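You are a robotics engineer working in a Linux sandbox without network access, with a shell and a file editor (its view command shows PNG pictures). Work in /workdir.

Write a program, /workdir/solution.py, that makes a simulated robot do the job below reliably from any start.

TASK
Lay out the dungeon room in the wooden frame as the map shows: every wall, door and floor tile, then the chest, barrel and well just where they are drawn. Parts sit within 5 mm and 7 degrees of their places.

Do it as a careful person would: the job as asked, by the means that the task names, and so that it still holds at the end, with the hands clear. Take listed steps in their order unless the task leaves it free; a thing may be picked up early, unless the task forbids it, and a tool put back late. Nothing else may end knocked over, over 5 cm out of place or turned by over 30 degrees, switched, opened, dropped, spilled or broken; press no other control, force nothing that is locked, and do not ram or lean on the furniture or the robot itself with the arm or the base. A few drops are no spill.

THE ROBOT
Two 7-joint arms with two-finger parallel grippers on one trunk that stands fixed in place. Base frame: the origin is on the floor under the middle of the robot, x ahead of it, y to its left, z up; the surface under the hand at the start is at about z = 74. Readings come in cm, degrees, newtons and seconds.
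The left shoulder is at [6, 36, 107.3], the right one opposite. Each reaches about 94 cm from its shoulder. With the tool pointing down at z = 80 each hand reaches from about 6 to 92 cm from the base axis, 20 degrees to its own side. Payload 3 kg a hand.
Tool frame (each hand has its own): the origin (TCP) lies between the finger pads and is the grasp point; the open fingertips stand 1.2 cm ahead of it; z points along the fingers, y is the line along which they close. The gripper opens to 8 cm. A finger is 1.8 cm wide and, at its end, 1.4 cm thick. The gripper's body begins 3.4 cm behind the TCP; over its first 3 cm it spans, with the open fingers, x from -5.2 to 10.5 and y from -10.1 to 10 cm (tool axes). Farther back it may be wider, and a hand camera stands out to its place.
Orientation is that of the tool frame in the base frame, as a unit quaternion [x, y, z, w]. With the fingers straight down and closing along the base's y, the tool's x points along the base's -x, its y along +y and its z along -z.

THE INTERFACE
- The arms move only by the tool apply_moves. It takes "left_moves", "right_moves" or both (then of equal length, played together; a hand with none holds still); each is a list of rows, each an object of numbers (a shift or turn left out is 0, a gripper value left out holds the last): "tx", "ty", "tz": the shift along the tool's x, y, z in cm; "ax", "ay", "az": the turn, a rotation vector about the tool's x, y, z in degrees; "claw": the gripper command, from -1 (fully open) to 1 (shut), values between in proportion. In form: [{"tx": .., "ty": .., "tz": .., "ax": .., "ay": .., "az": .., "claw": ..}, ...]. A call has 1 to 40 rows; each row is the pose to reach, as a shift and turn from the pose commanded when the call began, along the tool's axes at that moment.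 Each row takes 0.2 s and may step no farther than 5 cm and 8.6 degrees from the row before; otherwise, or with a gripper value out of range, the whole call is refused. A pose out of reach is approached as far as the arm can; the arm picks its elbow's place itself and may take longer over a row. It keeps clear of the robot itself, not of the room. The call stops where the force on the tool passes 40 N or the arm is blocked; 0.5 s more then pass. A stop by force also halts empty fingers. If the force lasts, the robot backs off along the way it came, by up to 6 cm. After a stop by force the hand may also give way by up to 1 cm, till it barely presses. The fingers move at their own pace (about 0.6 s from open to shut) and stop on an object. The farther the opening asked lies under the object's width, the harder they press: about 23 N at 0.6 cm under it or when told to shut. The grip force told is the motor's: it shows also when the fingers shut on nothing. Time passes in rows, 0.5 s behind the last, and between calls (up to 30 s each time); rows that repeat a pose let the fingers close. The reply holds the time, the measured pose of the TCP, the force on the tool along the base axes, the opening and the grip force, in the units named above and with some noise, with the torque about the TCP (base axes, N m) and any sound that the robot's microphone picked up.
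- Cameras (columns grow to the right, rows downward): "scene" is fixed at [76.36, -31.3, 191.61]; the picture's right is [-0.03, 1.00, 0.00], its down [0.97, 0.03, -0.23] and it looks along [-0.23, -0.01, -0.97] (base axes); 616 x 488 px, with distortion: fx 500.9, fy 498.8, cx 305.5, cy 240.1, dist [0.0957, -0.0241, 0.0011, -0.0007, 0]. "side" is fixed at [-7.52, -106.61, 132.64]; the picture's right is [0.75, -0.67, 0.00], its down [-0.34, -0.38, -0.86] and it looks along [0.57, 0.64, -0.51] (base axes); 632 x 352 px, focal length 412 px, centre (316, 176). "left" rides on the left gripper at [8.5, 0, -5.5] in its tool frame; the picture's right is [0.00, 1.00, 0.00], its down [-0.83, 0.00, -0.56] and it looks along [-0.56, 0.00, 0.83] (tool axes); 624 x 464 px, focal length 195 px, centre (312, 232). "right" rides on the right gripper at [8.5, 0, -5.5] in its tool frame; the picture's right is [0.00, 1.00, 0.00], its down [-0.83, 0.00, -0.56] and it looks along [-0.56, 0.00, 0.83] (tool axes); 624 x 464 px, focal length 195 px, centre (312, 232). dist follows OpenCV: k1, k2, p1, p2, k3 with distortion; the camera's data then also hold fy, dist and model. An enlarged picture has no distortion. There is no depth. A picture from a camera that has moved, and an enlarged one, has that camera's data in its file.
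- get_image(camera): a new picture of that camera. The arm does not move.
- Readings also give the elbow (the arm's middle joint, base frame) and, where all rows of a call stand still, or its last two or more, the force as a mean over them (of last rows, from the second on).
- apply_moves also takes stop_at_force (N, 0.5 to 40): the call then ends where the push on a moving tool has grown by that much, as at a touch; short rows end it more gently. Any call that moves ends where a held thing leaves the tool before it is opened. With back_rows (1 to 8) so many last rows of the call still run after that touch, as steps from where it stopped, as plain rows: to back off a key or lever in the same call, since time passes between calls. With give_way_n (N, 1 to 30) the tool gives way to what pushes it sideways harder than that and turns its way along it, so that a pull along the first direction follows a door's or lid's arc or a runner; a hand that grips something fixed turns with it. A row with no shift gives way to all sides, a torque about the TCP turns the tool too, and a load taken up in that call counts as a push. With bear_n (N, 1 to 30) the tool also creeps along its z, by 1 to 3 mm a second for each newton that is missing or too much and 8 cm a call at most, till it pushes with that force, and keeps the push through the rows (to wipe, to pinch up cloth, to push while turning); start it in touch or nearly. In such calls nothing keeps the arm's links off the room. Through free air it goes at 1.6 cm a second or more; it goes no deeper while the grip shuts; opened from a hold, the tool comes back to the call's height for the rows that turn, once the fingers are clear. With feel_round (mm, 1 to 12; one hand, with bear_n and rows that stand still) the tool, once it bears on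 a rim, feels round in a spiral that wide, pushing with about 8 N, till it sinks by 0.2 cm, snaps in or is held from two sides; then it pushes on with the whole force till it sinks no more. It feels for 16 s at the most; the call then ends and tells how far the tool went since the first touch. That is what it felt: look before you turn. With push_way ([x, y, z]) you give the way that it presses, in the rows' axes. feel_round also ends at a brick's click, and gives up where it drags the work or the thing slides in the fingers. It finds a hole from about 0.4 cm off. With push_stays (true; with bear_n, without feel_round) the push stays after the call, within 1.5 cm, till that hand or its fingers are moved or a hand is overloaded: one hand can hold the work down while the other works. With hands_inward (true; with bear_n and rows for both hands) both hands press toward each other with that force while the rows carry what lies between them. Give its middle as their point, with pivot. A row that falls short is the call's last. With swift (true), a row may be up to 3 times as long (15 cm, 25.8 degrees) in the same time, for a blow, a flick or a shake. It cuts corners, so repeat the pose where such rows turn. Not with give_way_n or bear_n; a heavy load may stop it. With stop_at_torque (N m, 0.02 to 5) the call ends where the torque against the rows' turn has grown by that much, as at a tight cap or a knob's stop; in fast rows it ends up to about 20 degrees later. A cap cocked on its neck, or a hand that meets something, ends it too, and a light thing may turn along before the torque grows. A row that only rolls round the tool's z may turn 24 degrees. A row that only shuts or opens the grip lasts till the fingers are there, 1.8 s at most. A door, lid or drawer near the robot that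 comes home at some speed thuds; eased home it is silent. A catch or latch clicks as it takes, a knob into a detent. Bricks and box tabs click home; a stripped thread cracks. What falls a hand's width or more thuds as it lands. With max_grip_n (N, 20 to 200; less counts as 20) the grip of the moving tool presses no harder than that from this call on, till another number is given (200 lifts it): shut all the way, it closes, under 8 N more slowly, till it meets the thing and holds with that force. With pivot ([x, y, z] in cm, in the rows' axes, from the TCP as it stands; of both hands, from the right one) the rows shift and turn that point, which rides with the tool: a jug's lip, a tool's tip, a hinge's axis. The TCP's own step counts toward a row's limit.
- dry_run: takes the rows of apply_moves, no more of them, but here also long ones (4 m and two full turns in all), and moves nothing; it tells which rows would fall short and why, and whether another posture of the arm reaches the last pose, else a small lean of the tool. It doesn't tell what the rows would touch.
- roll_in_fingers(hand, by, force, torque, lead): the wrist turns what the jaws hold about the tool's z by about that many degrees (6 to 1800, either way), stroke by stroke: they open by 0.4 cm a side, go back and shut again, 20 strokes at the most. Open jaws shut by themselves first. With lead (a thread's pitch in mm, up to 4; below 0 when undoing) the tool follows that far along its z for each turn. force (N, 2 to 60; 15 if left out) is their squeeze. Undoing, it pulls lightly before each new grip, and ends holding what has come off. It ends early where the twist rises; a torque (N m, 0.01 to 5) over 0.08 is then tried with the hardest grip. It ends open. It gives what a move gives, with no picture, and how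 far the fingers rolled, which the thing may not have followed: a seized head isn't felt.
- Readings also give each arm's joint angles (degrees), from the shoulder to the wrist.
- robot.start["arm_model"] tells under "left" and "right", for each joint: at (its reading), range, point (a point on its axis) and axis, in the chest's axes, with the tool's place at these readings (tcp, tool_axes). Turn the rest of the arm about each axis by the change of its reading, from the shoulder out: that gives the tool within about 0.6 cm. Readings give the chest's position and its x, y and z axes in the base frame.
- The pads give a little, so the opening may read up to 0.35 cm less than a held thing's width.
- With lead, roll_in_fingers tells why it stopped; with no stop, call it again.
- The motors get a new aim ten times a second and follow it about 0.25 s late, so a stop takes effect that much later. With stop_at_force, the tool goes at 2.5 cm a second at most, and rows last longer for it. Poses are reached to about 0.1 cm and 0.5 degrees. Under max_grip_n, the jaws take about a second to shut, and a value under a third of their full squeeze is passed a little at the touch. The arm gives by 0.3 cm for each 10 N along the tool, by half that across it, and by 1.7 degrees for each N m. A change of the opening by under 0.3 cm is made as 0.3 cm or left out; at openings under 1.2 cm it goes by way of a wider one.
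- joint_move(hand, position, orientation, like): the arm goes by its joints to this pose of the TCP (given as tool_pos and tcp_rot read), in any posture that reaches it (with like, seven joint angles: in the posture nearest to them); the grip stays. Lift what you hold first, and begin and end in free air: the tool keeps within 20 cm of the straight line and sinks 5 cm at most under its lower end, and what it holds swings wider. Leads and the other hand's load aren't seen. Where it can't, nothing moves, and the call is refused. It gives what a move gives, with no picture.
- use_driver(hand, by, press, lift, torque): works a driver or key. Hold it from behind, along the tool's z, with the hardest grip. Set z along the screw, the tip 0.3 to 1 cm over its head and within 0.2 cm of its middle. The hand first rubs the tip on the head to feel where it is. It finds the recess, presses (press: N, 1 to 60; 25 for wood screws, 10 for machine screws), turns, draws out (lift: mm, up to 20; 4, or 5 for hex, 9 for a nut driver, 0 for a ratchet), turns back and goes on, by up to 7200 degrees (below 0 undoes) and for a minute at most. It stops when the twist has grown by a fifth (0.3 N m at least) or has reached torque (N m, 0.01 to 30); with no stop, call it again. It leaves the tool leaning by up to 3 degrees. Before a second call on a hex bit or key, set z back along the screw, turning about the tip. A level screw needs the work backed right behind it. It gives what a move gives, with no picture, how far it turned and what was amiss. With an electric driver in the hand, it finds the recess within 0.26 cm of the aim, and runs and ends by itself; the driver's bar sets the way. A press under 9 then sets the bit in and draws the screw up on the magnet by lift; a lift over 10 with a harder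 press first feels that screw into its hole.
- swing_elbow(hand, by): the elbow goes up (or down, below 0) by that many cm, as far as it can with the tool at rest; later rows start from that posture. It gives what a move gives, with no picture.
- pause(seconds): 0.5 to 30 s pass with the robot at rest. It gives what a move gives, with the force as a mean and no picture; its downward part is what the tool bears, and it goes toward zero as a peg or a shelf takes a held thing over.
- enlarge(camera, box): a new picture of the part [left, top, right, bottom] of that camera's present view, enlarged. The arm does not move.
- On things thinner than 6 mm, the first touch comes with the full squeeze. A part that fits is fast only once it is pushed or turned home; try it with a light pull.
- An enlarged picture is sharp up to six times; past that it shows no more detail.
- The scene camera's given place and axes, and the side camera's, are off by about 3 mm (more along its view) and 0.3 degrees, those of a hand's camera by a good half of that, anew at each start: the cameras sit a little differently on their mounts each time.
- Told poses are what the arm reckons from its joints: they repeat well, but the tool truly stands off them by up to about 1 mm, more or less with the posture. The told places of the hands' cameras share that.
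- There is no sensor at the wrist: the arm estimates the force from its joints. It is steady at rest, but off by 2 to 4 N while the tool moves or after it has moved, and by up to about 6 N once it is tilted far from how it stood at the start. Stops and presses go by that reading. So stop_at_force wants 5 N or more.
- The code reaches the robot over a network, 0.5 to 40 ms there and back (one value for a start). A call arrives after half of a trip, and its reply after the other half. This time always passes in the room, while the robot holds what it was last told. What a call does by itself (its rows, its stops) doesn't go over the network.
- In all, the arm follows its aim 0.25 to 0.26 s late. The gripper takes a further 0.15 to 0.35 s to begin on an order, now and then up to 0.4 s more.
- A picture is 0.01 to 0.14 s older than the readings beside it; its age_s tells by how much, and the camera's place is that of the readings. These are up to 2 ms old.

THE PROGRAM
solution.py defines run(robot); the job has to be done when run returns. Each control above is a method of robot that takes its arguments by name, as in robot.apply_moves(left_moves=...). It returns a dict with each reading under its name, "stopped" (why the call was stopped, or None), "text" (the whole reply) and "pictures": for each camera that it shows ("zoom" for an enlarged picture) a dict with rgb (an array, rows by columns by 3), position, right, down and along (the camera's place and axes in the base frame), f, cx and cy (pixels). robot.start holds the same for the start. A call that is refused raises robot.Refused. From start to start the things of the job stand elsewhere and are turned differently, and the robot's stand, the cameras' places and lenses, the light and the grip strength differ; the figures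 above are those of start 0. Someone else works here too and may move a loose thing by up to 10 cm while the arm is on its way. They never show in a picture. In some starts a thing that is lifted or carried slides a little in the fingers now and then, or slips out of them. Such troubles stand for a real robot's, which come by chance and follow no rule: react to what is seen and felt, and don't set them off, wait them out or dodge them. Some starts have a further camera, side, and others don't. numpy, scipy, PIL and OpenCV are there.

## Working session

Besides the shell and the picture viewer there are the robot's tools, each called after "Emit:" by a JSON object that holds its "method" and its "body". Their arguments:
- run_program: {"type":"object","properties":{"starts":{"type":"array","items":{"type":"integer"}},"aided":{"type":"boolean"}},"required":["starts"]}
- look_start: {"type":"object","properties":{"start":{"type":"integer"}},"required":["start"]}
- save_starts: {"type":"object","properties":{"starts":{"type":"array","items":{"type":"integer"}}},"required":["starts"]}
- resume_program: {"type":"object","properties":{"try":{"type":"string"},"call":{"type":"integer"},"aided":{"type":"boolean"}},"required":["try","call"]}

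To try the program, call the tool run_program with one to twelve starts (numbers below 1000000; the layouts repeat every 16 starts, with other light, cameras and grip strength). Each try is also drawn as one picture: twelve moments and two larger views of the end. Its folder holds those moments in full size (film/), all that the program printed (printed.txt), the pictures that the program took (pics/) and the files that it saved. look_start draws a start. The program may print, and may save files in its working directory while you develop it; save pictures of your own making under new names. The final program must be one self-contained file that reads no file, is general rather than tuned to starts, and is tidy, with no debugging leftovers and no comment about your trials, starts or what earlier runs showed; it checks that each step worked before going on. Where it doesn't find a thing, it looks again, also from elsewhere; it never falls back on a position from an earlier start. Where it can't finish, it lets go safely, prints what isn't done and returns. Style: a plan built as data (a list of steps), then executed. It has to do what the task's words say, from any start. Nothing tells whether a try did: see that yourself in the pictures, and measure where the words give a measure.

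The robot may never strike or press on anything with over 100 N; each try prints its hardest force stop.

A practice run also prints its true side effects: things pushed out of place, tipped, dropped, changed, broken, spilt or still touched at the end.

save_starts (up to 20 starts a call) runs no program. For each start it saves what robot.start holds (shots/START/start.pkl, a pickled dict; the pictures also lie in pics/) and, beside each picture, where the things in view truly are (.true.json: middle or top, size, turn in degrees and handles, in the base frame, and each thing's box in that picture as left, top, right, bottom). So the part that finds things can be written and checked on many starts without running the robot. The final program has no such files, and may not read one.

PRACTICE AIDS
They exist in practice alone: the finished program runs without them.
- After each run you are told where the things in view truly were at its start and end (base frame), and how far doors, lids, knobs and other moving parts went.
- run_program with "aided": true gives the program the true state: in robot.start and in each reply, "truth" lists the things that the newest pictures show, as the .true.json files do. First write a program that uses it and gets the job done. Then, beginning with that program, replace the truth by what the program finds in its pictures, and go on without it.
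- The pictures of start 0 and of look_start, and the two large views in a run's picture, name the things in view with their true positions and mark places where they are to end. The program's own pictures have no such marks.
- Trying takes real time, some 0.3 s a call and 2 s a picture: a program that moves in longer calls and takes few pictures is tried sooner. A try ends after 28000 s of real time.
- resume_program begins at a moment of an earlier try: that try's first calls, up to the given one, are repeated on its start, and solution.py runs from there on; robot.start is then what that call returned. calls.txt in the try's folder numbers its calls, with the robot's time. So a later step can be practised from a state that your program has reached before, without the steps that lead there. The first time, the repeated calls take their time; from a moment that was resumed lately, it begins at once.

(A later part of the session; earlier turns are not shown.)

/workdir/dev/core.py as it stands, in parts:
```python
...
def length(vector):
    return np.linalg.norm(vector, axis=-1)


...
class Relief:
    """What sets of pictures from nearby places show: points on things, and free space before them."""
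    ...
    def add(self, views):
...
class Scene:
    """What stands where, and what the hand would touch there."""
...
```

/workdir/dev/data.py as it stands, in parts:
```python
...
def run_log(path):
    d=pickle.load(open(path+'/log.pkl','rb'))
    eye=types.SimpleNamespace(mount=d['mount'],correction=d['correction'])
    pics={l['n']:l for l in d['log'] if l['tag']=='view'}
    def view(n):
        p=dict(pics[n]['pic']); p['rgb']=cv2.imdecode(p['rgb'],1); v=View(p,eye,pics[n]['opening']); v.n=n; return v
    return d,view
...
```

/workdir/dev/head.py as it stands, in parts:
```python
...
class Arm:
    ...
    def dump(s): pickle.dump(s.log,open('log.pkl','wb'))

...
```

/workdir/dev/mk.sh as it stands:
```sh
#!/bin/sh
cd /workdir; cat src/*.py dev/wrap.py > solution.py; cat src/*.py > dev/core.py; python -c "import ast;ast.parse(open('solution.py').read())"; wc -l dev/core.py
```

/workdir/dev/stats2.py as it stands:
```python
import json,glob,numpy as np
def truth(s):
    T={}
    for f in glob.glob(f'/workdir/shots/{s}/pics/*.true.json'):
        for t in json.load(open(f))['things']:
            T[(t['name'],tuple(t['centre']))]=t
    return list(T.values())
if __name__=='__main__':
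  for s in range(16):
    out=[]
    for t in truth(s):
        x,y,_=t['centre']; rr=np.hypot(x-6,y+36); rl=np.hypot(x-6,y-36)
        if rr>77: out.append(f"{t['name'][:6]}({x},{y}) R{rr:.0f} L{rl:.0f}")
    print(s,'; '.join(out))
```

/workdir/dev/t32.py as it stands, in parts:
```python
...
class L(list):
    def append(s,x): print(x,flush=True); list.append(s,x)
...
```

View /workdir/dev/o.png

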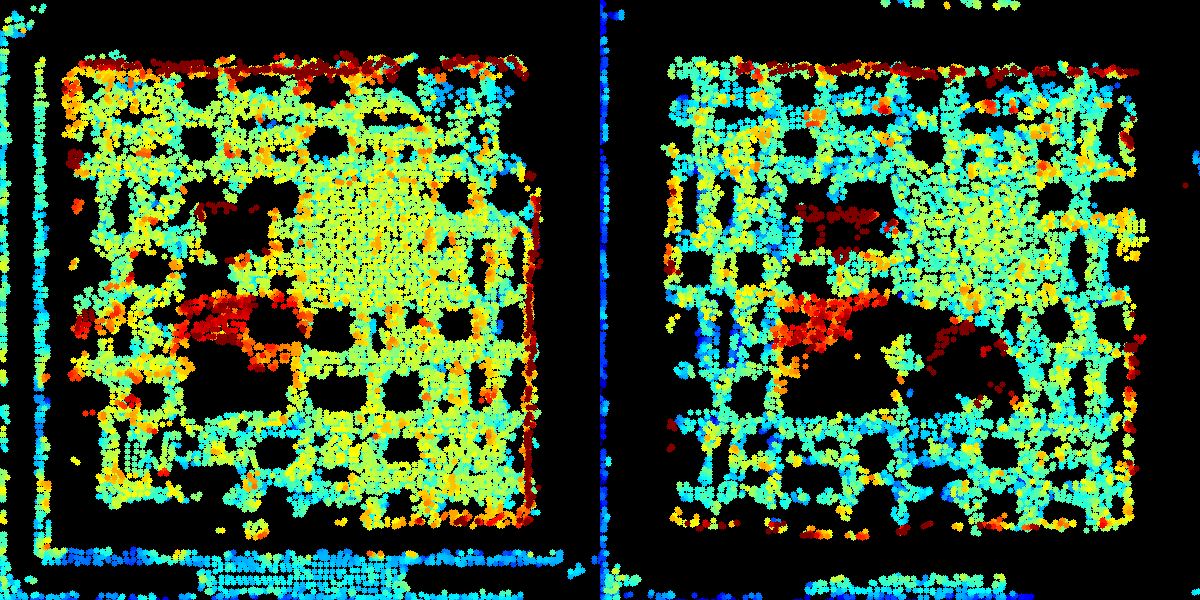

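```bash
cd /workdir && cat src/a_base.py src/b_models.py
```

```text
"""Lay out the dungeon room in the wooden frame as the map shows it.

The right hand does the work and its camera does the looking. The program measures the frame,
reads the map, builds a list of steps from it and executes them, checking each one by sight.
Lengths are in cm, angles in degrees, poses are 4 x 4 matrices in the base frame.
"""

import itertools
from collections import Counter
from contextlib import suppress
from copy import copy
from dataclasses import dataclass, field
from functools import cached_property, lru_cache
from operator import attrgetter, itemgetter

import cv2
import numpy as np
from scipy.ndimage import gaussian_filter1d, grey_closing, maximum_filter1d
from scipy.optimize import least_squares
from scipy.sparse import coo_matrix
from scipy.sparse.csgraph import dijkstra
from scipy.spatial import ConvexHull, KDTree
from scipy.spatial.transform import Rotation


class Trouble(Exception):
    """A step went wrong in a way that a new look and a new attempt may mend."""

    def __init__(self, reason, place=None):
        super().__init__(reason)
        self.place = place      # where things may no longer be as they are thought to be


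class Stuck(Exception):
    """The job cannot go on."""


# ---------------------------------------------------------------------------- geometry

UP = np.array([0.0, 0.0, 1.0])
first_item = itemgetter(0)


def shifted(x=0.0, y=0.0, z=0.0, turn=(0.0, 0.0, 0.0)):
    """A pose from a shift and a rotation vector."""
    pose = np.eye(4)
    pose[:3, :3] = cv2.Rodrigues(np.radians(np.asarray(turn, float)))[0]
    pose[:3, 3] = x, y, z
    return pose


def upright(x=0.0, y=0.0, z=0.0, yaw=0.0):
    return shifted(x, y, z, (0.0, 0.0, yaw))


def raised(pose, height):
    return shifted(z=height) @ pose


def at_height(pose, z):
    return raised(pose, z - pose[2, 3])


def about(point, motion):
    """The motion, made about a point instead of the origin."""
    return shifted(*point) @ motion @ shifted(*np.negative(point))


def inverse(pose):
    back = np.eye(4)
    back[:3, :3] = pose[:3, :3].T
    back[:3, 3] = -pose[:3, 3] @ pose[:3, :3]
    return back


def carried(pose, points):
    return np.asarray(points) @ pose[:3, :3].T + pose[:3, 3]


def turn_of(pose):
    return Rotation.from_matrix(pose[:3, :3]).as_rotvec(degrees=True)


def yaw_of(pose):
    return np.degrees(np.arctan2(pose[1, 0] - pose[0, 1], pose[0, 0] + pose[1, 1]))


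def tilt_of(pose):
    return np.degrees(np.arccos(np.clip(pose[2, 2], -1, 1)))


def wrapped(angle, period=360.0):
    return (angle + period / 2) % period - period / 2


def length(vector):
    return np.linalg.norm(vector, axis=-1)


def unit(vector):
    return vector / (length(vector)[..., None] + 1e-12)


def spaced(low, high, step):
    return np.linspace(low, high, int(np.ceil((high - low) / step - 1e-9)) + 1)


def lattice(*axes):
    return np.stack(np.meshgrid(*axes, indexing="ij"), -1).reshape(-1, len(axes))


def box(xs, ys, zs):
    """A box as its lowest and its highest corner."""
    return np.array([sorted(xs), sorted(ys), sorted(zs)], float).T


def corners(block, bevel=0.0):
    """The vertices of a box whose edges are bevelled."""
    if not bevel:
        return lattice(*block.T)
    insets = [np.outer([1, -1], 1 - axis) * bevel for axis in np.eye(3)]
    return np.vstack([lattice(*(block + inset).T) for inset in insets])


def surface(block, step, faces=1):
    """Points on a box that lie on at least so many of its faces: 2 gives its edges."""
    points = lattice(*(spaced(low, high, step) for low, high in block.T))
    return points[(np.isclose(points, block[0]) | np.isclose(points, block[1])).sum(1) >= faces]


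def grown(block, margin):
    return block + np.array([[-margin], [margin]])


def gaps_to_boxes(points, blocks):
    """The distance from each point to the nearest box; negative inside."""
    beyond = np.maximum(blocks[:, None, 0] - points, points - blocks[:, None, 1])
    return (length(np.maximum(beyond, 0)) + np.minimum(beyond.max(-1), 0)).min(0)


def joined(lists):
    return list(itertools.chain.from_iterable(lists))


def spread_out(places, merits, apart, count):
    """The indices of the best places, no two of them nearer than apart."""
    merits, best = np.array(merits, float), []
    while len(best) < count and merits.max(initial=-np.inf) > -np.inf:
        best.append(merits.argmax())
        merits[length(places - places[best[-1]]) < apart] = -np.inf
    return best


def revolved(profile):
    angles = np.radians(np.arange(0, 360, 15))
    return np.array([(r * np.cos(a), r * np.sin(a), z) for r, z in profile for a in angles])


# ---------------------------------------------------------------------------- shapes

TIP = 1.2                   # the fingertips stand this far ahead of the TCP
WIDE_OPEN = 8.0
PLAY = 0.55                 # between an open finger and the piece
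GRAIN = 0.25                # the spacing of points on surfaces
FINGERS_DOWN = shifted(turn=(0, 180, 0))


def hand_pose(place, yaw=0.0, lean=0.0):
    """Fingers down; at yaw 0 the camera is on the robot's side and a lean lifts the fingers away."""
    return upright(*place, yaw) @ FINGERS_DOWN @ shifted(turn=(0, -lean, 0))


@dataclass(eq=False)
class Grasp:
    """A way to hold a piece. To gain reach, the hand may come to it askew or off centre."""
    pose: np.ndarray        # of the hand, in the axes of the piece that it holds
    width: float
    cost: float
    skew: float = 0.0       # the shutting fingers tip the piece by this much
    sweep: int = 0          # +1 or -1: one wide open finger draws the piece to the middle

    @property
    def square(self):
        return not (self.skew or self.sweep)

    @property
    def opening(self):
        return WIDE_OPEN if self.sweep else self.width + 2 * PLAY + abs(self.skew) / 30

    @property
    def approach(self):
        """What grasps have in common that differ only in the place of the fingertips."""
        return tuple(self.pose[:3, 1:3].round(2).flat)

    @cached_property
    def before(self):
        """The hand's pose by the piece at rest."""
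        if self.square:
            return self.pose
        aside = self.sweep * ((WIDE_OPEN - self.width) / 2 - PLAY - abs(self.skew) / 60)
        pose = self.pose @ about((0, 0, TIP), shifted(turn=(self.skew, 0, 0))) @ shifted(y=aside)
        tips = carried(pose, np.vstack([corners(part) for part in finger_boxes(self.opening)]))
        return raised(pose, max(0.2 - tips[:, 2].min(), 0))


def pinch(point, closing, width, cost=0.0, depth=0.0, skews=(0,), sweeps=(0,)):
    """The grasps that close along one level direction, with the fingertips so far past a point."""
    return [Grasp(hand_pose(point, closing + side, lean) @ shifted(z=depth - TIP), width,
                  cost + abs(skew) / 2 + 4 * abs(sweep), skew, sweep)
            for side in (-90, 90) for lean in np.arange(-52.5, 53, 7.5)
            for skew in skews for sweep in sweeps]


@dataclass(eq=False)
class Form:
    """The shape of a thing. A piece has its origin under its middle."""
    blocks: list            # boxes that enclose it
    solids: list = ()       # convex parts that make its outline in a picture
    period: float = 360     # the least turn about the vertical that leaves it alike; 0 if round
    grasps: list = ()       # for when it stands upright
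    zones: list = ()        # (axis, box): parts that can be pinched along that axis, any way up
    has_top: bool = True    # whether its two ends differ

    @cached_property
    def edges(self):
        return np.vstack([surface(block, 0.6, 2) for block in self.blocks])

    @cached_property
    def shell(self):
        return np.vstack([surface(block, 0.7) for block in self.blocks])

    @cached_property
    def probes(self):
        """Points a little under its surface."""
        points = np.vstack([surface(grown(block, -0.35), 1.1) for block in self.blocks])
        return points if self.period else points * (0.75, 0.75, 1)

    @cached_property
    def planes(self):
        return [ConvexHull(solid).equations for solid in self.solids]

    @cached_property
    def faces(self):
        """Points all over its surface, with the normals there."""
        points, normals = [], []
        for solid in self.solids:
            hull = ConvexHull(solid)
            triangles = solid[hull.simplices]
            areas = length(np.cross(*(triangles[:, 1:] - triangles[:, :1]).swapaxes(0, 1)))
            chance = np.random.default_rng(0)
            picks = chance.choice(len(areas), int(hull.area / GRAIN ** 2), p=areas / areas.sum())
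            points.append((chance.dirichlet((1, 1, 1), len(picks))[..., None] * triangles[picks]).sum(1))
            normals.append(hull.equations[picks, :3])
        points, normals = np.vstack(points), np.vstack(normals)
        outer = self.gaps(points + 0.03 * normals) > 0.01
        return points[outer], normals[outer]

    @cached_property
    def rests(self):
        """The poses in which it has a face on the ground, by their tilt."""
        rests = []
        for plane in ConvexHull(self.edges).equations:
            axis = np.cross(plane[:3], -UP) + (1e-6, 0, 0)
            rest = shifted(z=-plane[3], turn=unit(axis) * np.degrees(np.arccos(np.clip(-plane[2], -1, 1))))
            if all(rest[2, :3] @ other[2, :3] < 0.99 for other in rests):
                rests.append(rest)
        return sorted((rest for rest in rests if self.has_top or tilt_of(rest) < 100), key=tilt_of)

    @cached_property
    def middle(self):
        return self.faces[0].mean(0)

    def gaps(self, points):
        """About how far the points lie outside of it."""
        return np.min([(points @ planes[:, :3].T + planes[:, 3]).max(1) for planes in self.planes], 0)

    @cached_property
    def reach(self):
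        return length(self.edges).max()

    @cached_property
    def bounds(self):
        return np.array([self.edges.min(0), self.edges.max(0)])


@dataclass(eq=False)
class Body:
    form: Form
    pose: np.ndarray
    kind: str = None
    match: float = 1.0          # the share of its outline that the survey found
    doubtful: bool = False      # another form or turn would look much the same
    inspected: bool = False     # it and its surroundings have been measured from nearby

    @property
    def place(self):
        return self.pose[:3, 3]

    @property
    def middle(self):
        return carried(self.pose, self.form.middle)

    @property
    def edges(self):
        return carried(self.pose, self.form.edges)

    @property
    def bounds(self):
        points = np.vstack(self.solids)
        return np.array([points.min(0), points.max(0)])

    @property
    def bottom(self):
        return self.bounds[0, 2]

    @property
    def solids(self):
        return [carried(self.pose, solid) for solid in self.form.solids]

    def gaps_to(self, points):
        return gaps_to_boxes(carried(inverse(self.pose), points), np.array(self.form.blocks))

    def gap_to(self, points):
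        return self.gaps_to(points).min()

    def is_at(self, pose, sideways, upward, turn):
        """Whether it is that near to the pose, or to one in which it would look the same."""
        miss = inverse(pose) @ self.pose
        yaw = wrapped(yaw_of(miss), self.form.period or 1)
        return (length(miss[:2, 3]) < sideways and abs(miss[2, 3]) < upward
                and max(abs(yaw), tilt_of(miss)) < turn)

    def touches(self, other, margin):
        if other.gap_to(self.place[None]) > self.form.reach + margin:
            return False
        if self.gap_to(other.place[None]) > other.form.reach + margin:
            return False
        return self.gap_to(other.edges) < margin or other.gap_to(self.edges) < margin


# ---------------------------------------------------------------------------- the things

TABLE_ABOUT = 74.0
MAT_LOW, MAT_HIGH = (18.0, -100.0), (100.0, 28.0)       # where pieces may lie

CELLS = 4
CELL = 5.17                 # pitch of the frame's grid
FRAME_INNER = 10.35         # half widths of the frame; its origin is the middle of its floor
FRAME_OUTER = 11.95
FRAME_FLOOR = 0.9           # above the table
RIM = 0.6                   # above the frame's floor
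WHOLE, SIDE = (-FRAME_OUTER, FRAME_OUTER), np.array([FRAME_INNER, FRAME_OUTER])
FRAME = Form([box(WHOLE, WHOLE, (-FRAME_FLOOR, 0))]
             + [box(*spans, (0, RIM)) for side in (SIDE, -SIDE)
                for spans in ((side, WHOLE), (WHOLE, side))],
             [corners(grown(box(WHOLE, WHOLE, (-FRAME_FLOOR, RIM)), 0.15))])

PLAN_SIDE = 24.1            # the square plan on the map; the map's origin is its middle
MAP_SPAN, MAP_FOOT = (-14.5, 28.1), -15.2
MAP = Form([box(MAP_SPAN, (MAP_FOOT, -MAP_FOOT), (-13.0, 0.0))],
           [np.array([(x, y, z) for x in np.add(MAP_SPAN, (-0.3, 0.3))
                      for y, z in ((-15.7, 0.3), (15.6, 0.3), (15.6, -1.0), (-5.8, -17.2))])])

TILE = 5.08
HALF = TILE / 2
PAVING = 0.9
WALL_TOP = 5.9
WALL_MIDDLE = 1.98
WALL_THICK = 1.06
WALL_SPAN = WALL_MIDDLE + np.array([-0.5, 0.5]) * WALL_THICK

FLOOR = box((-HALF, HALF), (-HALF, HALF), (0.0, PAVING))
NORTH_WALL = box((-HALF, HALF), WALL_SPAN, (0.0, WALL_TOP))
WEST_WALL = box(-WALL_SPAN, (-HALF, HALF), (0.0, WALL_TOP))
PAVED = [corners(box((-HALF, HALF), (-HALF, HALF), (0.0, 0.25))), corners(FLOOR, 0.2)]
NORTH_STONES, WEST_STONES = corners(NORTH_WALL, 0.15), corners(WEST_WALL, 0.15)
LID = [(x, 0.85 * np.cos(a), 1.5 + 0.6 * np.sin(a))
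       for x in (-1.48, 1.48) for a in np.linspace(0, np.pi, 9)]
CHEST_BOX = box((-1.48, 1.48), (-0.85, 0.85), (0, 2.1))


def plates(*blocks):
    return [(axis, block) for block in blocks for axis in range(3)]


def diameters(width, heights):
    across = box((-width / 2, width / 2), (-0.45, 0.45), heights)
    return [(0, across), (1, across[:, [1, 0, 2]])]


SMALL = {"depth": 0.53, "skews": (0, -6, 6)}
FAR = {"skews": (0, -8, 8, -15, 15, -22, 22), "sweeps": (0, -1, 1)}
FLAT = Form(
    [FLOOR], PAVED, 90,
    joined(pinch((0, along, z), 0, TILE, cost + abs(along))
           + pinch((along, 0, z), 90, TILE, cost + abs(along))
           for z, cost in ((0.2, 0), (0.42, 1), (0.65, 2), (0.85, 3))
           for along in (0, -1, 1, -1.9, 1.9)),
    plates(FLOOR))
STRAIGHT = Form(
    [FLOOR, NORTH_WALL], PAVED + [NORTH_STONES], 360,
    joined([pinch((0, WALL_MIDDLE, 3.9), 90, WALL_THICK), pinch((0, WALL_MIDDLE, 4.2), 0, TILE, 2)]
           + [pinch((x, WALL_MIDDLE, 4.5), 90, WALL_THICK, 3, **FAR) for x in (-1.6, 1.6)]),
    plates(FLOOR, NORTH_WALL))
CORNER = Form(
    [FLOOR, NORTH_WALL, WEST_WALL], STRAIGHT.solids + [WEST_STONES], 360,
    joined(pinch((along, WALL_MIDDLE, z), 90, WALL_THICK, cost, **more)
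           + pinch((-WALL_MIDDLE, -along, z), 0, WALL_THICK, cost, **more)
           for along, z, cost, more in ((0.4, 3.9, 0, {}), (1.6, 4.4, 2, FAR))),
    plates(FLOOR, NORTH_WALL, WEST_WALL))
CHEST = Form(
    [CHEST_BOX], [np.vstack([lattice(*CHEST_BOX.T[:2], (0,)), LID])], 180,
    pinch((0, 0, 1.38), 0, 2.96, **SMALL) + pinch((0, 0, 1.38), 90, 1.7, 0.5, **SMALL),
    plates(CHEST_BOX))
BARREL = Form(
    [box((-1.05, 1.05), (-1.05, 1.05), (0, 2.75))],
    [revolved([(0.8, 0), (1.01, 0.7), (1.07, 1.38), (1.01, 2.05), (0.8, 2.75)])], 0,
    joined(pinch((0, 0, 1.38), closing, 2.14, **SMALL) for closing in range(0, 180, 10)),
    diameters(2.14, (0.85, 1.9)) + [(2, box((-0.6, 0.6), (-0.6, 0.6), (0, 2.75)))], has_top=False)
WELL = Form(
    [box((-1.6, 1.6), (-1.6, 1.6), (0, 2.0))],
    [revolved([(1.46, 0), (1.6, 0.2), (1.6, 1.8), (1.46, 2.0)])], 0,
    joined(pinch((0, 0, 1.38), closing, 3.2, **SMALL) for closing in range(0, 180, 10)),
    diameters(3.2, (0.1, 1.9)) + [(2, box((-1.2, 1.2), (-1.2, 1.2), (0, 2.0)))])
WATER = Form(WELL.blocks, [revolved([(0.98, 1.8), (0.98, 1.82)])], 0)

FORMS = {"flagstone": FLAT, "grate": FLAT, "wall": STRAIGHT, "door": STRAIGHT,
         "corner": CORNER, "door corner": CORNER, "chest": CHEST, "barrel": BARREL, "well": WELL}
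PROPS = ("chest", "barrel", "well")

HAND_BODY = [box((-2.1, 2.1), (-9.4, 9.4), (-11.6, -3.4)),
             box((-2.1, 2.1), (-10.2, 10.2), (-11.6, -4.1)),
             box((7.2, 10.9), (-1.5, 1.5), (-8.5, -4.9)),
             box((2.0, 8.0), (-0.7, 0.7), (-10.0, -6.7)),
             box((-5.3, -2.1), (-2.0, 2.0), (-8.3, -4.4)),
             box((-3.0, 3.0), (-9.0, 9.0), (-15.5, -11.0)),
             box((-4.3, 4.3), (-4.3, 4.3), (-26.0, -11.0))]
# The space through which the hand's camera sees what the fingers hold.
SIGHT = Form([box((x - 0.45, x + 0.45), (0.24 * x - 2.4, 2.4 - 0.24 * x), (0.25 - 0.73 * x, 1.15 - 0.73 * x))
              for x in spaced(3.4, 8.5, 0.85)])

PAD_STEP = 0.3
PAD = lattice(spaced(-0.75, 0.75, PAD_STEP), [0.0], spaced(-1.65, -0.15, PAD_STEP))     # from the tips


def finger_boxes(opening):
    parts = [(0.95, 0.0, 1.45, -0.65, TIP), (1.05, 0.8, 2.0, -1.5, -0.6),
             (1.1, 1.05, 2.55, -3.4, -1.5)]
    return [box((-half, half), (side * (opening / 2 + inner), side * (opening / 2 + outer)), span)
            for half, inner, outer, *span in parts for side in (-1, 1)]


@lru_cache
def hand_form(opening):
    return Form(HAND_BODY + finger_boxes(opening))
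```

```bash
cd /workdir && cat src/i_moves.py src/c_arm.py
```

```text
# ---------------------------------------------------------------------------- choosing moves

HEADROOM = 1.3              # between what travels and what it passes
DRAG = 8.0                  # how far a finger draws a piece that cannot be taken
BLOCKER_COST = 6.0          # of setting a piece aside, against the costs of grasps and ways


@dataclass
class Way:
    """The poses through which a piece is brought down; it is let go at the last."""
    poses: list
    cost: float = 0.0
    outward: np.ndarray = None  # for a way into the frame: away from the tiles that it meets,
    level: float = None         # and the height at which the piece comes to rest

    @property
    def precise(self):
        """Whether it needs a hand that points down and holds the piece squarely."""
        return self.outward is not None

    def hands(self, grasp_pose):
        return [pose @ grasp_pose for pose in self.poses]


@dataclass
class Move:
    piece: Body
    grasp: Grasp
    way: Way
    blockers: list


@dataclass
class Drag:
    """The shut fingers press on a piece in this pose, and draw it by this shift."""
    piece: Body
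    hand: np.ndarray
    shift: np.ndarray
    blockers: list


def hand_tilt(pose):
    return 180 - tilt_of(pose)


def hands(poses, opening):
    return [Body(hand_form(round(opening, 1)), pose) for pose in poses]


class Planner:
    """Finds grasps and routes that are in reach and touch nothing."""

    def __init__(self, scene, arm):
        self.scene, self.arm = scene, arm
        self.setbacks = Counter()       # how often an approach to a piece has led to trouble

    def backed_off(self, hand):
        """The pose from which the hand looks at a piece before it comes straight in."""
        rise = max(self.scene.table + WALL_TOP + HEADROOM + 1.8 - hand[2, 3], 3.0)
        return hand @ shifted(z=-min(rise / -hand[2, 2], 10.0))

    def blockers_of_taking(self, piece, grasp, in_sight):
        hand = piece.pose @ grasp.before
        if hands([hand], grasp.opening)[0].touches(piece, 0.15):
            return None
        poses = self.arm.path(hand, [self.backed_off(hand)], 3.0) + [hand, raised(hand, 2.5)]
        return self.scene.blockers(hands(poses, grasp.opening) + [Body(SIGHT, hand)] * in_sight, ignore=piece)

    def blockers_of_putting(self, piece, grasp_pose, width, way, margin=0.0):
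        poses = way.hands(grasp_pose)
        if min(map(self.arm.leeway, poses)) < 5 * margin:
            return None
        poses.append(raised(poses[-1], 2.0))
        return self.scene.blockers(hands(poses, width + 2 * PLAY), margin, piece)

    def allows(self, hold, way):
        """Whether the hand, as it really holds the piece, can go down the way."""
        return self.blockers_of_putting(hold.piece, hold.hand, hold.grasp.width, way, -0.25) == []

    def strain(self, hand, most_tilt):
        """How awkward a pose is for the arm; infinite if it will not do."""
        if hand_tilt(hand) > most_tilt or (leeway := self.arm.leeway(hand)) < 0:
            return np.inf
        return hand_tilt(hand) / 10 + max(1 - leeway / 5, 0)

    def best_move(self, pieces, ways, grasps=None):
        """The easiest way to bring one of the pieces down one of the ways, or None."""
        if not ways:
            return None
        most_tilt = 24 if ways[0].precise else 62
        takings = [(length(piece.place - ways[0].poses[-1][:3, 3]) / 25 + grasp.cost
                    + self.strain(piece.pose @ grasp.before, most_tilt)
                    + 2 * max(self.setbacks[piece, grasp.approach] - 1, 0), piece, grasp)
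                   for piece in pieces for grasp in (piece.form.grasps if grasps is None else grasps)
                   if grasp.square or not ways[0].precise]
        best, least = None, np.inf
        for cost, piece, grasp in sorted(takings, key=first_item):
            if cost >= least:
                break
            hand = piece.pose @ grasp.before
            before = self.blockers_of_taking(piece, grasp, ways[0].precise)
            if before is None:
                continue
            puttings = [(cost + way.cost + self.strain(end, most_tilt)
                         + abs(self.arm.yaw(end) - self.arm.yaw(hand)) / 400, way)
                        for way in ways for end in way.hands(grasp.pose)[-1:]]
            for total, way in sorted(puttings, key=first_item):
                if total + BLOCKER_COST * len(before) >= least:
                    break
                after = self.blockers_of_putting(piece, grasp.pose, grasp.width, way)
                blockers = list(dict.fromkeys(before + (after or [])))
                total += BLOCKER_COST * len(blockers)
                if after is not None and total < least:
                    if not self.arm.reaches(self.backed_off(hand), hand):
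                        break
                    best, least = Move(piece, grasp, way, blockers), total
        return best

    def ways_aside(self, piece, landing=np.eye(4)):
        """Ways to put the piece on a free spot of the mat, upright or as the landing has it."""
        period = piece.form.period or 60 if tilt_of(landing) < 1 else 360
        return [Way([upright(*spot + rise * UP, yaw) @ landing for rise in (HEADROOM + 0.5, 0.0)],
                    rank / 2)
                for rank, spot in enumerate(self.scene.free_spots(piece, self.arm))
                for yaw in range(0, period, 30)]

    def grasps_between(self, form, poses):
        """Grasps that suit a piece in each of these poses, whichever way up it is in them."""
        grasps = []
        for (axis, zone), side, angle in itertools.product(form.zones, (-1, 1), np.arange(0, 360, 7.5)):
            closing, across = side * np.eye(3)[axis], np.eye(3)[axis - 1]
            turn = shifted(turn=angle * closing)
            turn[:3, :3] = turn[:3, :3] @ np.column_stack([across, closing, np.cross(across, closing)])
            if max(hand_tilt(pose @ turn) for pose in poses) > 60:
                continue
            width = np.ptp(zone[:, axis])
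            tips = lattice(*([span.mean()] if index == axis else spaced(span[0] - 1.2, span[1] + 1.2, 0.2)
                             for index, span in enumerate(zone.T)))
            hand = carried(turn @ shifted(z=-TIP), hand_form(round(width + 2 * PLAY, 1)).edges)
            for pose in poses:
                tips = tips[carried(pose, tips)[:, 2] + (hand @ pose[2, :3]).min() > self.scene.table + 0.17]
            pads = tips[:, None] + carried(turn, PAD)
            area = ((pads > zone[0]) & (pads < zone[1])).all(-1).sum(1) * PAD_STEP ** 2
            cost = 3 * np.maximum(1.6 - area, 0) + 0.3 * length(tips - 1.5 * turn[:3, 2] - form.middle)
            cost[area < (0.3 if form.period else 0.7)] = np.inf     # a round thing is squeezed out
            grasps += [Grasp(shifted(*tips[index]) @ turn @ shifted(z=-TIP), width, cost[index])
                       for index in spread_out(tips, -cost, 0.9, 8)]
        return grasps

    def move_aside(self, piece):
        """The easiest move of the piece to a free spot, as near to upright as can be; or None."""
        if tilt_of(piece.pose) < 5 and (move := self.best_move([piece], self.ways_aside(piece))):
            return move
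        for landing in landings(piece):
            grasps = self.grasps_between(piece.form, [piece.pose, raised(landing, self.scene.table)])
            if not piece.form.period:       # the shutting fingers turn a round thing into line
                grasps = [Grasp(about(piece.form.middle, shifted(turn=twist * piece.pose[2, :3])) @ grasp.pose,
                                grasp.width, grasp.cost + abs(twist) / 3)
                          for grasp in grasps for twist in (0, -6, 6, -12, 12, -18, 18)]
            if grasps and (move := self.best_move([piece], self.ways_aside(piece, landing), grasps)):
                return move
        return None

    def drag(self, piece):
        """The easiest way to draw a piece that cannot be taken into the open, or None."""
        def gain(shift):
            room = min(body.gap_to((top + shift)[None]) for body in (scene.frame, scene.board))
            return min(room, 12) + min(arm.leeway(hand_pose(top + shift)), 5)

        def touching(yaw, lean, skew):
            hand = hand_pose((0, 0, 0), yaw, lean) @ shifted(turn=(skew, 0, 0))
            tips = carried(hand, np.vstack([corners(pad) for pad in finger_boxes(0)[:2]]))
            return shifted(*top - tips[tips[:, 2] < tips[:, 2].min() + 0.2].mean(0)) @ hand

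        scene, arm = self.scene, self.arm
        points = carried(piece.pose, piece.form.faces[0])
        over = points[length((points - piece.bounds.mean(0))[:, :2]) < 0.7]
        top = np.r_[piece.bounds.mean(0)[:2], over[:, 2].max(initial=piece.middle[2])]
        shifts = sorted((DRAG * upright(yaw=yaw)[:3, 0] for yaw in range(0, 360, 30)), key=gain)[:-4:-1]
        poses = itertools.starmap(touching, lattice(spaced(0, 355, 5), spaced(-60, 60, 7.5), spaced(-24, 24, 8)))
        best, least = None, np.inf
        for cost, hand in sorted(((self.strain(hand, 65), hand) for hand in poses), key=first_item):
            if cost >= least:
                break
            way_in = hands([raised(hand, 0.3)] + arm.path(hand, [self.backed_off(hand)], 2.0), 0)
            before = scene.blockers(way_in, ignore=piece)
            if before is None or min(body.gap_to(points) for body in way_in) < 0.1:
                continue
            for rank, shift in enumerate(shifts):
                after = scene.blockers([Body(body.form, shifted(*shift * part + 0.2 * UP) @ body.pose)
                                        for body in (piece, way_in[0]) for part in (0.25, 0.5, 0.75, 1.0)],
                                       ignore=piece)
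                blockers = list(dict.fromkeys(before + (after or [])))
                total = cost + rank + BLOCKER_COST * len(blockers)
                if after is not None and total < least and arm.reaches(self.backed_off(hand), hand):
                    best, least = Drag(piece, hand, shift, blockers), total
        return best

    def is_free(self, pose, margin):
        return self.arm.leeway(pose) > 0 and self.scene.blockers(hands([pose], WIDE_OPEN), margin) == []

    def route(self, goal, opening, load=None):
        """The poses that lead to the goal, or None. A load goes low, and around tall things."""
        arm, scene, start = self.arm, self.scene, self.arm.pose
        terrain = Terrain(scene.bodies, scene.table + (0.0 if load else WALL_TOP))
        points, middle = hand_form(round(opening, 1)).shell, np.zeros(3)
        if load:
            held = inverse(start) @ load.pose
            points = np.vstack([points, carried(held, load.form.shell)])
            middle = carried(held, load.form.bounds.mean(0))
        bottom, end = min(((carried(pose, points)[:, 2].min(), pose) for pose in (start, goal)),
                          key=first_item)
        line = terrain.track([carried(start, middle), carried(goal, middle)], bottom - HEADROOM,
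                             end[2, 3] + 3.4 - bottom, arm)
        along = np.r_[0, np.cumsum(length(np.diff(line, axis=0)) + 1e-6)]
        steps = max(along[-1] / (2.2 if load else 4.0), length(arm.angles(goal) - arm.angles(start)) / 7.5)
        parts = spaced(0, 1, 1 / max(steps, 1))
        places = np.column_stack([np.interp(parts * along[-1], along, axis) for axis in line.T])
        poses = [shifted(*place - carried(pose, middle)[:2]) @ pose
                 for place, pose in zip(places, arm.between(start, goal, parts))]
        heights = np.array([pose[2, 3] for pose in poses])
        needed = heights + [HEADROOM - terrain.room_under(carried(pose, points)) for pose in poses]
        heights = np.maximum(heights, grey_closing(maximum_filter1d(needed, 3), 4, mode="nearest"))
        poses = [at_height(pose, z) for pose, z in zip(poses, heights)]
        if min(map(arm.leeway, poses)) < min(arm.leeway(start), arm.leeway(goal), 0) - 1.0:
            return None
        return [poses[0], *poses, poses[-1], goal]


def landings(piece):
    """How a piece may be put on the mat, the best first: upright, tipped so that it falls upright,
    on its side if it is upside down, or as it lies now."""
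    form, turns = piece.form, [np.eye(4)]
    for angle, (x, y) in itertools.product((15, 30, 45), ((1, 0), (-1, 0), (0, 1), (0, -1))):
        to_edge = ((form.bounds - form.middle) @ (x, y, 0)).max()
        if angle < np.degrees(np.arctan2(to_edge, form.middle[2])) - 13:
            turns.append(shifted(turn=(-angle * y, angle * x, 0)))
    if tilt_of(piece.pose) > 110:
        turns += [rest for rest in form.rests if abs(tilt_of(rest) - 90) < 1]
    if tilt_of(piece.pose) > 45:
        turns.append(max(form.rests, key=lambda rest: rest[2, :3] @ piece.pose[2, :3]))
    bodies = [Body(form, turn) for turn in turns]
    return [shifted(*-body.middle[:2], -body.bottom) @ body.pose for body in bodies]

# ---------------------------------------------------------------------------- the arm

class Arm:
    """Moves one hand to poses in the base frame."""

    SPAN = (22.0, 71.7)                 # how near to the shoulder and how far the wrist can be
    WRIST_BACK, WRIST_ASIDE = 20.7, 8.8
    ROLL_MIDDLE, ROLL_RANGE = 45.0, 158.0
    EASY_POSTURE = [0, -15, 0, 140, 0, 55, 0]

    def __init__(self, robot, hand):
        self.robot, self.hand = robot, hand
        chest = np.array(robot.start["chest position"])
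        self.shoulder = chest + robot.start["arm_model"][hand]["point"][1]
        self.home = hand_pose(self.around(45, 0, TABLE_ABOUT + 30))
        self.offset = np.zeros(3)       # from the tool's told place to where its camera puts it
        self.note(robot.start)

    def note(self, reply):
        self.pose = np.eye(4)
        self.pose[:3, :3] = Rotation.from_quat(reply[self.hand + "_tcp_rot"]).as_matrix()
        self.pose[:3, 3] = reply[self.hand + "_tool_pos"] + self.offset
        self.opening = reply[self.hand + "_opening"]
        self.elbow = reply[self.hand + "_elbow"]
        self.joints = reply[self.hand + "_joint angles"]
        self.dropped = "left the tool" in (reply.get("stopped") or "")
        return reply.get("stopped")

    def agree_with(self, pose):
        self.offset += pose[:3, 3] - self.pose[:3, 3]
        self.pose = pose

    def bearing(self, place):
        return np.degrees(np.arctan2(place[1] - self.shoulder[1], place[0] - self.shoulder[0]))

    def around(self, radius, bearing, z):
        """The point at this distance and bearing from the shoulder."""
        return carried(upright(*self.shoulder[:2], z, bearing), (radius, 0.0, 0.0))

    def roll(self, pose):
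        """About how far the last joint is wound from the middle of its range."""
        x, y, _ = (self.shoulder - pose[:3, 3]) @ pose[:3, :3]
        return wrapped(np.degrees(np.arctan2(y, x)) - self.ROLL_MIDDLE)

    def yaw(self, pose):
        """The hand's yaw, counted the way that the last joint can wind to it."""
        about_there = self.bearing(pose[:3, 3]) + self.ROLL_MIDDLE + self.roll(pose)
        return about_there + wrapped(yaw_of(pose @ FINGERS_DOWN) - about_there)

    def angles(self, pose):
        """The hand's lean as a level rotation vector, and its yaw."""
        yaw = self.yaw(pose)
        return np.r_[turn_of(pose @ FINGERS_DOWN @ upright(yaw=-yaw))[:2], yaw]

    def wrist(self, pose):
        back = carried(pose, (0.0, 0.0, -self.WRIST_BACK))
        inward = self.shoulder - back
        return back + self.WRIST_ASIDE * unit(inward - pose[:3, 2] * (inward @ pose[:3, 2]))

    def leeway(self, pose):
        """Roughly how many cm the pose lies within the arm's reach."""
        span = length(self.wrist(pose) - self.shoulder)
        roll = self.ROLL_RANGE - abs(self.roll(pose))
        return min(span - self.SPAN[0], self.SPAN[1] - span, roll / 5)

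    def between(self, start, goal, parts):
        """The poses at these parts of the straight way from start to goal."""
        first, last = (np.r_[pose[:3, 3], self.angles(pose)] for pose in (start, goal))
        return [shifted(x, y, z, (lean_x, lean_y, 0.0)) @ upright(yaw=yaw) @ FINGERS_DOWN
                for x, y, z, lean_x, lean_y, yaw in first + np.outer(parts, last - first)]

    def path(self, start, goals, step=4.5, turn=7.8):
        """The poses on the straight ways from goal to goal, at most so far apart."""
        poses = []
        for start, goal in zip([start, *goals], goals):
            steps = max(length(goal[:3, 3] - start[:3, 3]) / step,
                        length(self.angles(goal) - self.angles(start)) / turn, 1)
            poses += self.between(start, goal, spaced(0, 1, 1 / steps)[1:])
        return poses

    def rows(self, poses, opening=None):
        rows, turn = [], np.zeros(3)
        for pose in poses:
            step = inverse(self.pose) @ pose
            either_way = turn_of(step) - np.outer((0, 360), unit(turn_of(step)))
            turn = either_way[length(either_way - turn).argmin()]
            rows.append(dict(zip(("tx", "ty", "tz", "ax", "ay", "az"), np.r_[step[:3, 3], turn].tolist())))
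            if opening is not None:
                rows[-1]["claw"] = float(np.clip(1 - 2 * opening / WIDE_OPEN, -1, 1))
        return {self.hand + "_moves": rows}

    def reaches(self, *goals):
        """Whether the robot itself expects to get through these poses."""
        poses = self.path(self.pose, goals, 9, 15)
        return "short" not in self.robot.dry_run(**self.rows(poses))["text"]

    def move(self, *goals, opening=None, step=4.5, **options):
        """Go through the goals. Returns why it stopped early, or None."""
        poses = self.path(self.pose, goals, step) + [goals[-1]]
        for first in range(0, len(poses), 40):
            batch = poses[first:first + 40]
            stopped = self.note(self.robot.apply_moves(**self.rows(batch, opening), **options))
            miss = inverse(batch[-1]) @ self.pose
            if stopped:
                return stopped
            if length(miss[:3, 3]) > 0.5 or length(turn_of(miss)) > 2.5:
                return "the hand fell short"
        return None

    def grip(self, opening):
        return self.note(self.robot.apply_moves(**self.rows([self.pose], opening)))

    def square_elbow(self):
        """Bring the elbow back over the arm's line if it has wandered to one side."""
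        across = unit(np.cross(self.wrist(self.pose) - self.shoulder, UP))
        if abs((self.elbow - self.shoulder) @ across) > 7.0:
            self.note(self.robot.swing_elbow(hand=self.hand, by=15))

    @property
    def wound(self):
        """Whether the joints that turn the upper arm have wound up against each other."""
        return abs(self.joints[2]) > 80

    def unwind(self):
        turn = Rotation.from_matrix(self.home[:3, :3]).as_quat()
        self.note(self.robot.joint_move(hand=self.hand, position=self.home[:3, 3].tolist(),
                                        orientation=turn.tolist(), like=self.EASY_POSTURE))
```

```bash
cd /workdir && rm -f runs/023_*/pics/*zoom*; ls runs/*/log.pkl | wc -l; du -sh runs; df -h . | tail -1; nproc; cat dev/wrap.py; cat dev/resume.py; cat dev/hookA.py
```

```text
41
2.6G	runs
/dev/vda        252G  4.1G   78G   6% /
2


# ---- development logging (not part of the final program)
import pickle, time, traceback, io, base64, zlib
np.set_printoptions(suppress=True, linewidth=200, precision=2)
_out=open('log.txt','w'); _log=[]; _S={'n':0,'clock':0,'calls':0}; _snaps=[]; _RESUME=None
def P(*a): print(f"[{_S['clock']:.0f} p{_S['n']-1}]",*a,file=_out,flush=True)
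def _p(T): return np.r_[T[:3,3],turn_of(T)].round(2)
def _q(T): return f'({T[0,3]:.1f},{T[1,3]:.1f},{T[2,3]:.1f} y{yaw_of(T):.0f} t{tilt_of(T):.0f})'
def _wrap(cls,name,after=None,before=None):
    f=getattr(cls,name)
    def g(*a,**k):
        if before: before(*a,**k)
        t=time.time(); r=f(*a,**k)
        if after: after(r,time.time()-t,*a,**k)
        return r
    setattr(cls,name,g)
def _note(r,t,arm,reply):
    _S['clock']=reply.get('clock',0); _S['reply']=reply
    if r: P('  STOP',r[:110],arm.pose[:3,3],reply.get(arm.hand+'_ft_force'),arm.opening)
    if 'sound' in reply.get('text','') or 'thud' in reply.get('text',''): P('  SOUND',[l for l in reply['text'].split('\n') if 'sound' in l or 'thud' in l])
_wrap(Arm,'note',_note)
def _look(v,t,eye,*a):
    v.n=_S['n']; _S['n']+=1
    _log.append(dict(tag='view',n=v.n,opening=v.opening,pic=dict(rgb=cv2.imencode('.png',v.rgb.astype(np.uint8))[1],f=v.focal,cx=v.centre[0]+.5,cy=v.centre[1]+.5,right=v.told[:3,0],down=v.told[:3,1],along=v.told[:3,2],position=v.told[:3,3])))
_wrap(Eye,'look',_look)
def _mv(r,t,arm,*g,**k):
    if r=='the hand fell short': P('  SHORT',_p(g[-1]),_p(arm.pose),_S['reply'].get(arm.hand+'_joint angles'),_S['reply']['text'][:200])
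_wrap(Arm,'move',_mv)
_wrap(Arm,'grip',lambda r,t,arm,o:P('  grip',round(o,2),'->',arm.opening,_S['reply'].get(arm.hand+'_finger_force'),_S['reply'].get(arm.hand+'_ft_force')))
_wrap(Arm,'reaches',lambda r,t,arm,*g:r or P('  dry run refuses',g[-1][:3,3],arm.angles(g[-1]),round(arm.leeway(g[-1]),1),'from',arm.pose[:3,3],arm.angles(arm.pose),_S['dry'][:400]))
def _state(sc): return dict(laid=[(p.kind,p.pose) for p in sc.laid],loose=[(p.kind,p.pose) for p in sc.loose],lost=[(p.kind,p.pose) for p in sc.lost])
def _rec(r,t,sc,views):
    P(f'recognise {t:.0f}s',len(sc.loose),' '.join(f'{p.kind}{"?"*int(p.doubtful)}({p.place[0]:.1f},{p.place[1]:.1f},{yaw_of(p.pose):.0f}{"T"*int(tilt_of(p.pose)>5)})' for p in sc.loose))
    _log.append(dict(tag='survey',views=[v.n for v in views],**_state(sc)))
_wrap(Scene,'recognise',_rec)
def _rev0(sc,relief,place):
    _S['rev']={p:p.pose for p in sc.laid+sc.loose+sc.lost}
    _log.append(dict(tag='revise',views=[v.n for v in relief.views],place=place,**_state(sc)))
    P('  through',[(p.kind,round(relief.seen_through(p)/len(p.form.faces[0]),3)) for p in sc.laid+sc.loose if relief.seen_through(p)>0.03*len(p.form.faces[0])])
_wrap(Scene,'revise',lambda r,t,sc,rel,pl:P(f' REVISE {t:.0f}s at',pl.round(1),[v.n for v in rel.views],[f'{p.kind}{_q(w)}->{_q(p.pose)}' for p,w in _S['rev'].items() if p.pose is not w],'lost',[p.kind for p in sc.lost]),_rev0)
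def _fit(r,t,sc,p,views,*o):
    if len(views)==1 and o[:1]!=((0.25,0.15),):
        d=inverse(_S['was'])@p.pose; P(f'  fit {r:.2f} moved',_p(d)[[0,1,5]]); _log.append(dict(tag='fit',view=views[0].n,kind=p.kind,was=_S['was'],pose=p.pose,loose=[(q.kind,q.pose) for q in sc.besides(p)],laid=[(q.kind,q.pose) for q in sc.laid]))
_wrap(Scene,'fit',_fit,lambda sc,p,*a:_S.update(was=p.pose))
_wrap(Skin,'__init__',lambda r,t,s,v,p:setattr(s,'ref',(v.n,p.pose)))
def _find(r,t,s,v,p,m,*a,**k):
    P(f'  skin {r[1]:.2f} in hand axes',_p(inverse(v.hand)@r[0]@inverse(p.pose)@v.hand),'at',_p(inverse(_S['job'].scene.frame.pose)@r[0]))
    _log.append(dict(tag='skin',ref=s.ref,view=v.n,kind=p.kind,was=p.pose,pose=r[0],like=r[1],held=m is Skin.IN_FINGERS[0]))
_wrap(Skin,'find',_find)
def _co(w,m):
    a=w.arm; P(' MOVE',m.piece.kind,_q(m.piece.pose),'hand',a.angles(m.piece.pose@m.grasp.pose).round(),'->',_q(m.way.poses[-1]),a.angles(m.way.poses[-1]@m.grasp.pose).round(),f'w{m.grasp.width:.2f} c{m.grasp.cost:.1f} s{m.grasp.skew},{m.grasp.sweep} way{m.way.cost:.1f}','' if m.way.precise else 'ASIDE')
_wrap(Worker,'carry_out',None,_co)
_wrap(Worker,'seat',lambda r,t,j,way,*a:P('  seat',r,_p(inverse(way.poses[-1])@j.hold.piece.pose),_S['reply'].get('right_ft_force')))
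for _n in ('recover','survey','tidy','lay','push','keep_in_reach','check'):
    _wrap(Job,_n,None,lambda j,s:P('STEP',f"#{len(_snaps)-1}",s,'j',np.round(j.worker.arm.joints[:3]),'off',j.worker.arm.offset))
_wrap(Arm,'unwind',lambda r,t,a:P('  UNWOUND',a.joints),lambda a:P('  UNWIND',a.joints))
_wrap(Planner,'drag',lambda r,t,p,b:P('  DRAG',b.kind,round(t),r and (p.arm.angles(r.hand),r.shift,p.arm.leeway(r.hand),[b.kind for b in r.blockers])))
_wrap(Scene,'search_by_colour',lambda r,t,s,p,*a:P('  colour',p.kind,round(r[0],2),r[1] is not None and _q(r[1])))
def _cf(r,t,c,pose,*a):
    if len(c.views)==1: P('  colour fit',round(r[0],2),_p(inverse(pose)@r[1])); _log.append(dict(tag='colour',view=c.views[0][0].n,form=[k for k,f in FORMS.items() if f is c.prop_form][0],was=pose,pose=r[1]))
_wrap(Colours,'fitted',_cf)
def _ov(r,t,c,pose,views):
    if views is c.views: P('  colour in hand',round(r,2)); _log.append(dict(tag='colour',view=c.views[0][0].n,form=[k for k,f in FORMS.items() if f is c.prop_form][0],was=pose,pose=pose))
_wrap(Colours,'overlap',_ov)
class _Pk(pickle.Pickler):
    def persistent_id(self,o):
        if isinstance(o,(Form,type)):
            for k,v in globals().items():
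                if v is o and not k.startswith('_') and (isinstance(o,Form) or o.__module__==Job.__module__): return k
class _Up(pickle.Unpickler):
    def persistent_load(self,k): return globals()[k]
def _snap(job):
    _S['job']=job; w=job.worker; f=io.BytesIO()
    _Pk(f).dump(dict(job={k:v for k,v in vars(job).items() if k not in('worker','actions')},setbacks=w.planner.setbacks,hold=w.hold,shoulder=w.arm.shoulder,eye=dict(mount=w.eye.mount,correction=w.eye.correction,whole=dict(rgb=np.zeros(w.eye.whole['rgb'].shape,np.uint8),**{k:w.eye.whole[k] for k in('f','cx','cy')}))))
    _snaps.append((_S['calls'],_S['clock'],zlib.compress(f.getvalue())))
_wrap(Job,'execute',None,_snap)
_wrap(Job,'accept',lambda r,t,j:_snap(j))
_ti=Trouble.__init__
def _tinit(self,*a): _ti(self,*a); P('TROUBLE',*a)
Trouble.__init__=_tinit
class _Proxy:
    def __init__(s,r): s.r=r; s.start=r.start; s.Refused=r.Refused
    def __getattr__(s,n):
        def f(**k):
            try: r=getattr(s.r,n)(**k)
            except s.Refused as e: P('REFUSED',n,e); raise
            if n=='dry_run': _S['dry']=r['text']
            _S['calls']+=1
            return r
        return f
def _resumed(robot):
    d=_Up(io.BytesIO(zlib.decompress(base64.b64decode(_RESUME[1])))).load(); _S['calls']=_RESUME[0]
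    arm=Arm.__new__(Arm); arm.robot,arm.hand,arm.shoulder,arm.offset=robot,'right',d['shoulder'],np.zeros(3); arm.home=hand_pose(arm.around(45,0,104)); arm.note(robot.start)
    eye=Eye.__new__(Eye); vars(eye).update(d['eye'],robot=robot,arm=arm)
    w=Worker(arm,eye,d['job']['scene']); w.planner.setbacks,w.hold=d['setbacks'],d['hold']
    job=Job(w,d['job']['plan']); vars(job).update(d['job']); job.attempts.clear(); _S['job']=job
    _hook(job)
    try: job.execute(); print('done')
    except Stuck as e: print('Stuck',e)
    arm.move(at_height(arm.pose,90),hand_pose((45,-36,102)))
def _hook(job): pass
_run=run
def run(robot):
    t=time.time()
    try: (_resumed if _RESUME else _run)(_Proxy(robot))
    except Exception: P(traceback.format_exc()); raise
    finally:
        j=_S.get('job'); P('real time',round(time.time()-t))
        if j: pickle.dump(dict(log=_log,snaps=_snaps,mount=j.worker.eye.mount,correction=j.worker.eye.correction,frame=j.scene.frame.pose,board=j.scene.board.pose,end=_state(j.scene)),open('log.pkl','wb'))
import sys,pickle,base64,subprocess,glob
run,k=sys.argv[1],int(sys.argv[2]); run=glob.glob(f'/workdir/runs/{run}*')[0]
calls,clock,blob=pickle.load(open(run+'/log.pkl','rb'))['snaps'][k]
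subprocess.run('/workdir/dev/mk.sh')
with open('/workdir/solution.py','a') as f:
    f.write(f'_RESUME=({calls},{base64.b64encode(blob)!r})\n')
    if sys.argv[3:]: f.write(open(sys.argv[3]).read())
print(run,'call',calls,clock,[l for l in open(run+'/calls.txt') if l.split()[0]==str(calls)])
def _hook(job):
    w=job.worker; arm=w.arm; sc=job.scene
    b=[p for p in sc.loose if p.kind=='barrel'][0]
    for yaw,lean,skew,depth in _CANDS:
        op=3.3+abs(skew)/60
        pose=hand_pose((0,0,.85),yaw,lean)@shifted(z=-depth)@shifted(turn=(skew,0,0))@shifted(z=-TIP)
        tips=carried(pose,np.vstack([corners(p) for p in finger_boxes(op)]))
        pose=raised(pose,max(0.2-tips[:,2].min(),0))
        h=shifted(*b.place)@pose
        above=w.planner.backed_off(h)
        P('CAND',yaw,lean,skew,depth,arm.leeway(h),arm.leeway(above))
        w.go(above,op); P('reaches',arm.reaches(h))
        b.inspected=True; w.confirm(b,w.eye.look())
        h=shifted(*b.place)@pose; above=w.planner.backed_off(h)
        P('move',arm.move(above,above,h,stop_at_force=10),_p(inverse(h)@arm.pose),_S['reply']['right_ft_force'],arm.joints)
        w.eye.look(); arm.grip(0); w.eye.look()
        P('lift',arm.move(raised(h,1.5),shifted(-2,-2,0)@raised(h,1.5),step=1),arm.opening); w.eye.look()
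        P('down',arm.move(raised(h,1.5),raised(h,0.05),step=.5),arm.opening); arm.grip(op); w.eye.look()
        arm.move(above,step=1); w.eye.look()
    raise SystemExit
```

```bash
cd /workdir && cat > dev/t42.py <<'EOF'
from data import *
import os
out=[]
for path in sorted(glob.glob('runs/*/log.pkl')):
    path=os.path.dirname(path)
    try: d,view=run_log(path)
    except Exception as e: continue
    if 'frame' not in d: continue
    revs=[l for l in d['log'] if l['tag']=='revise' and length(l['place']-d['frame'][:3,3])<22 and len(l['laid'])>0]
    for l in revs[-2:]:
        sc=Scene(d['frame'],d['board'])
        r=Relief(sc.table)
        try:
            for n in l['views']: r.add([view(n+k) for k in range(4)])
        except Exception as e: print(path,e); continue
        out.append(dict(path=path,views=l['views'],frame=d['frame'],board=d['board'],laid=l['laid'],loose=l['loose'],lost=l['lost'],points=r.points,place=l['place']))
        print(path,l['views'],len(r.points),flush=True)
pickle.dump(out,open('dev/reliefs.pkl','wb'))
EOF
timeout 560 python dev/t42.py | tail -80
```

```text
runs/012_start0 [420, 424, 428] 19950
runs/012_start0 [432, 436, 440] 19720
runs/015_start0 [79, 83, 87] 16929
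runs/015_start0 [107, 111, 115] 17004
runs/016_start1 [96, 100, 104] 14244
runs/016_start1 [144, 148, 152] 18528
runs/016_start10 [240, 244, 248] 13204
runs/016_start10 [291, 295, 299] 16764
runs/016_start11 [159, 163, 167] 11477
runs/016_start11 [181, 185, 189] 20498
runs/016_start3 [151, 155, 159] 17178
runs/016_start4 [139, 143, 147] 17972
runs/016_start4 [197, 201, 205] 17775
runs/016_start5 [122, 126, 130] 16039
runs/016_start7 [340, 344, 348] 11575
runs/016_start7 [378, 382, 386] 18981
runs/016_start8 [43, 47, 51] 15434
runs/016_start8 [169, 173, 177] 19657
runs/016_start9 [138, 142, 146] 17501
runs/022_start15 [113, 117, 121] 18082
runs/023_start16 [118, 122, 126] 19117
runs/023_start18 [122, 126, 130] 17894
runs/023_start22 [137, 141, 145] 16785
runs/023_start28 [119, 123, 127] 19948
runs/023_start29 [134, 138, 142] 17485
runs/023_start30 [67, 71, 75] 12377
runs/023_start30 [147, 151, 155] 20156
runs/023_start35 [136, 140, 144] 14218
runs/023_start35 [175, 179, 183] 16824
runs/023_start39 [103, 107, 111] 7823
runs/023_start39 [136, 140, 144] 19029
runs/023_start42 [142, 146, 150] 18047
runs/023_start42 [160, 164, 168] 16895
runs/023_start47 [126, 130, 134] 11578
runs/023_start47 [196, 200, 204] 17358
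```

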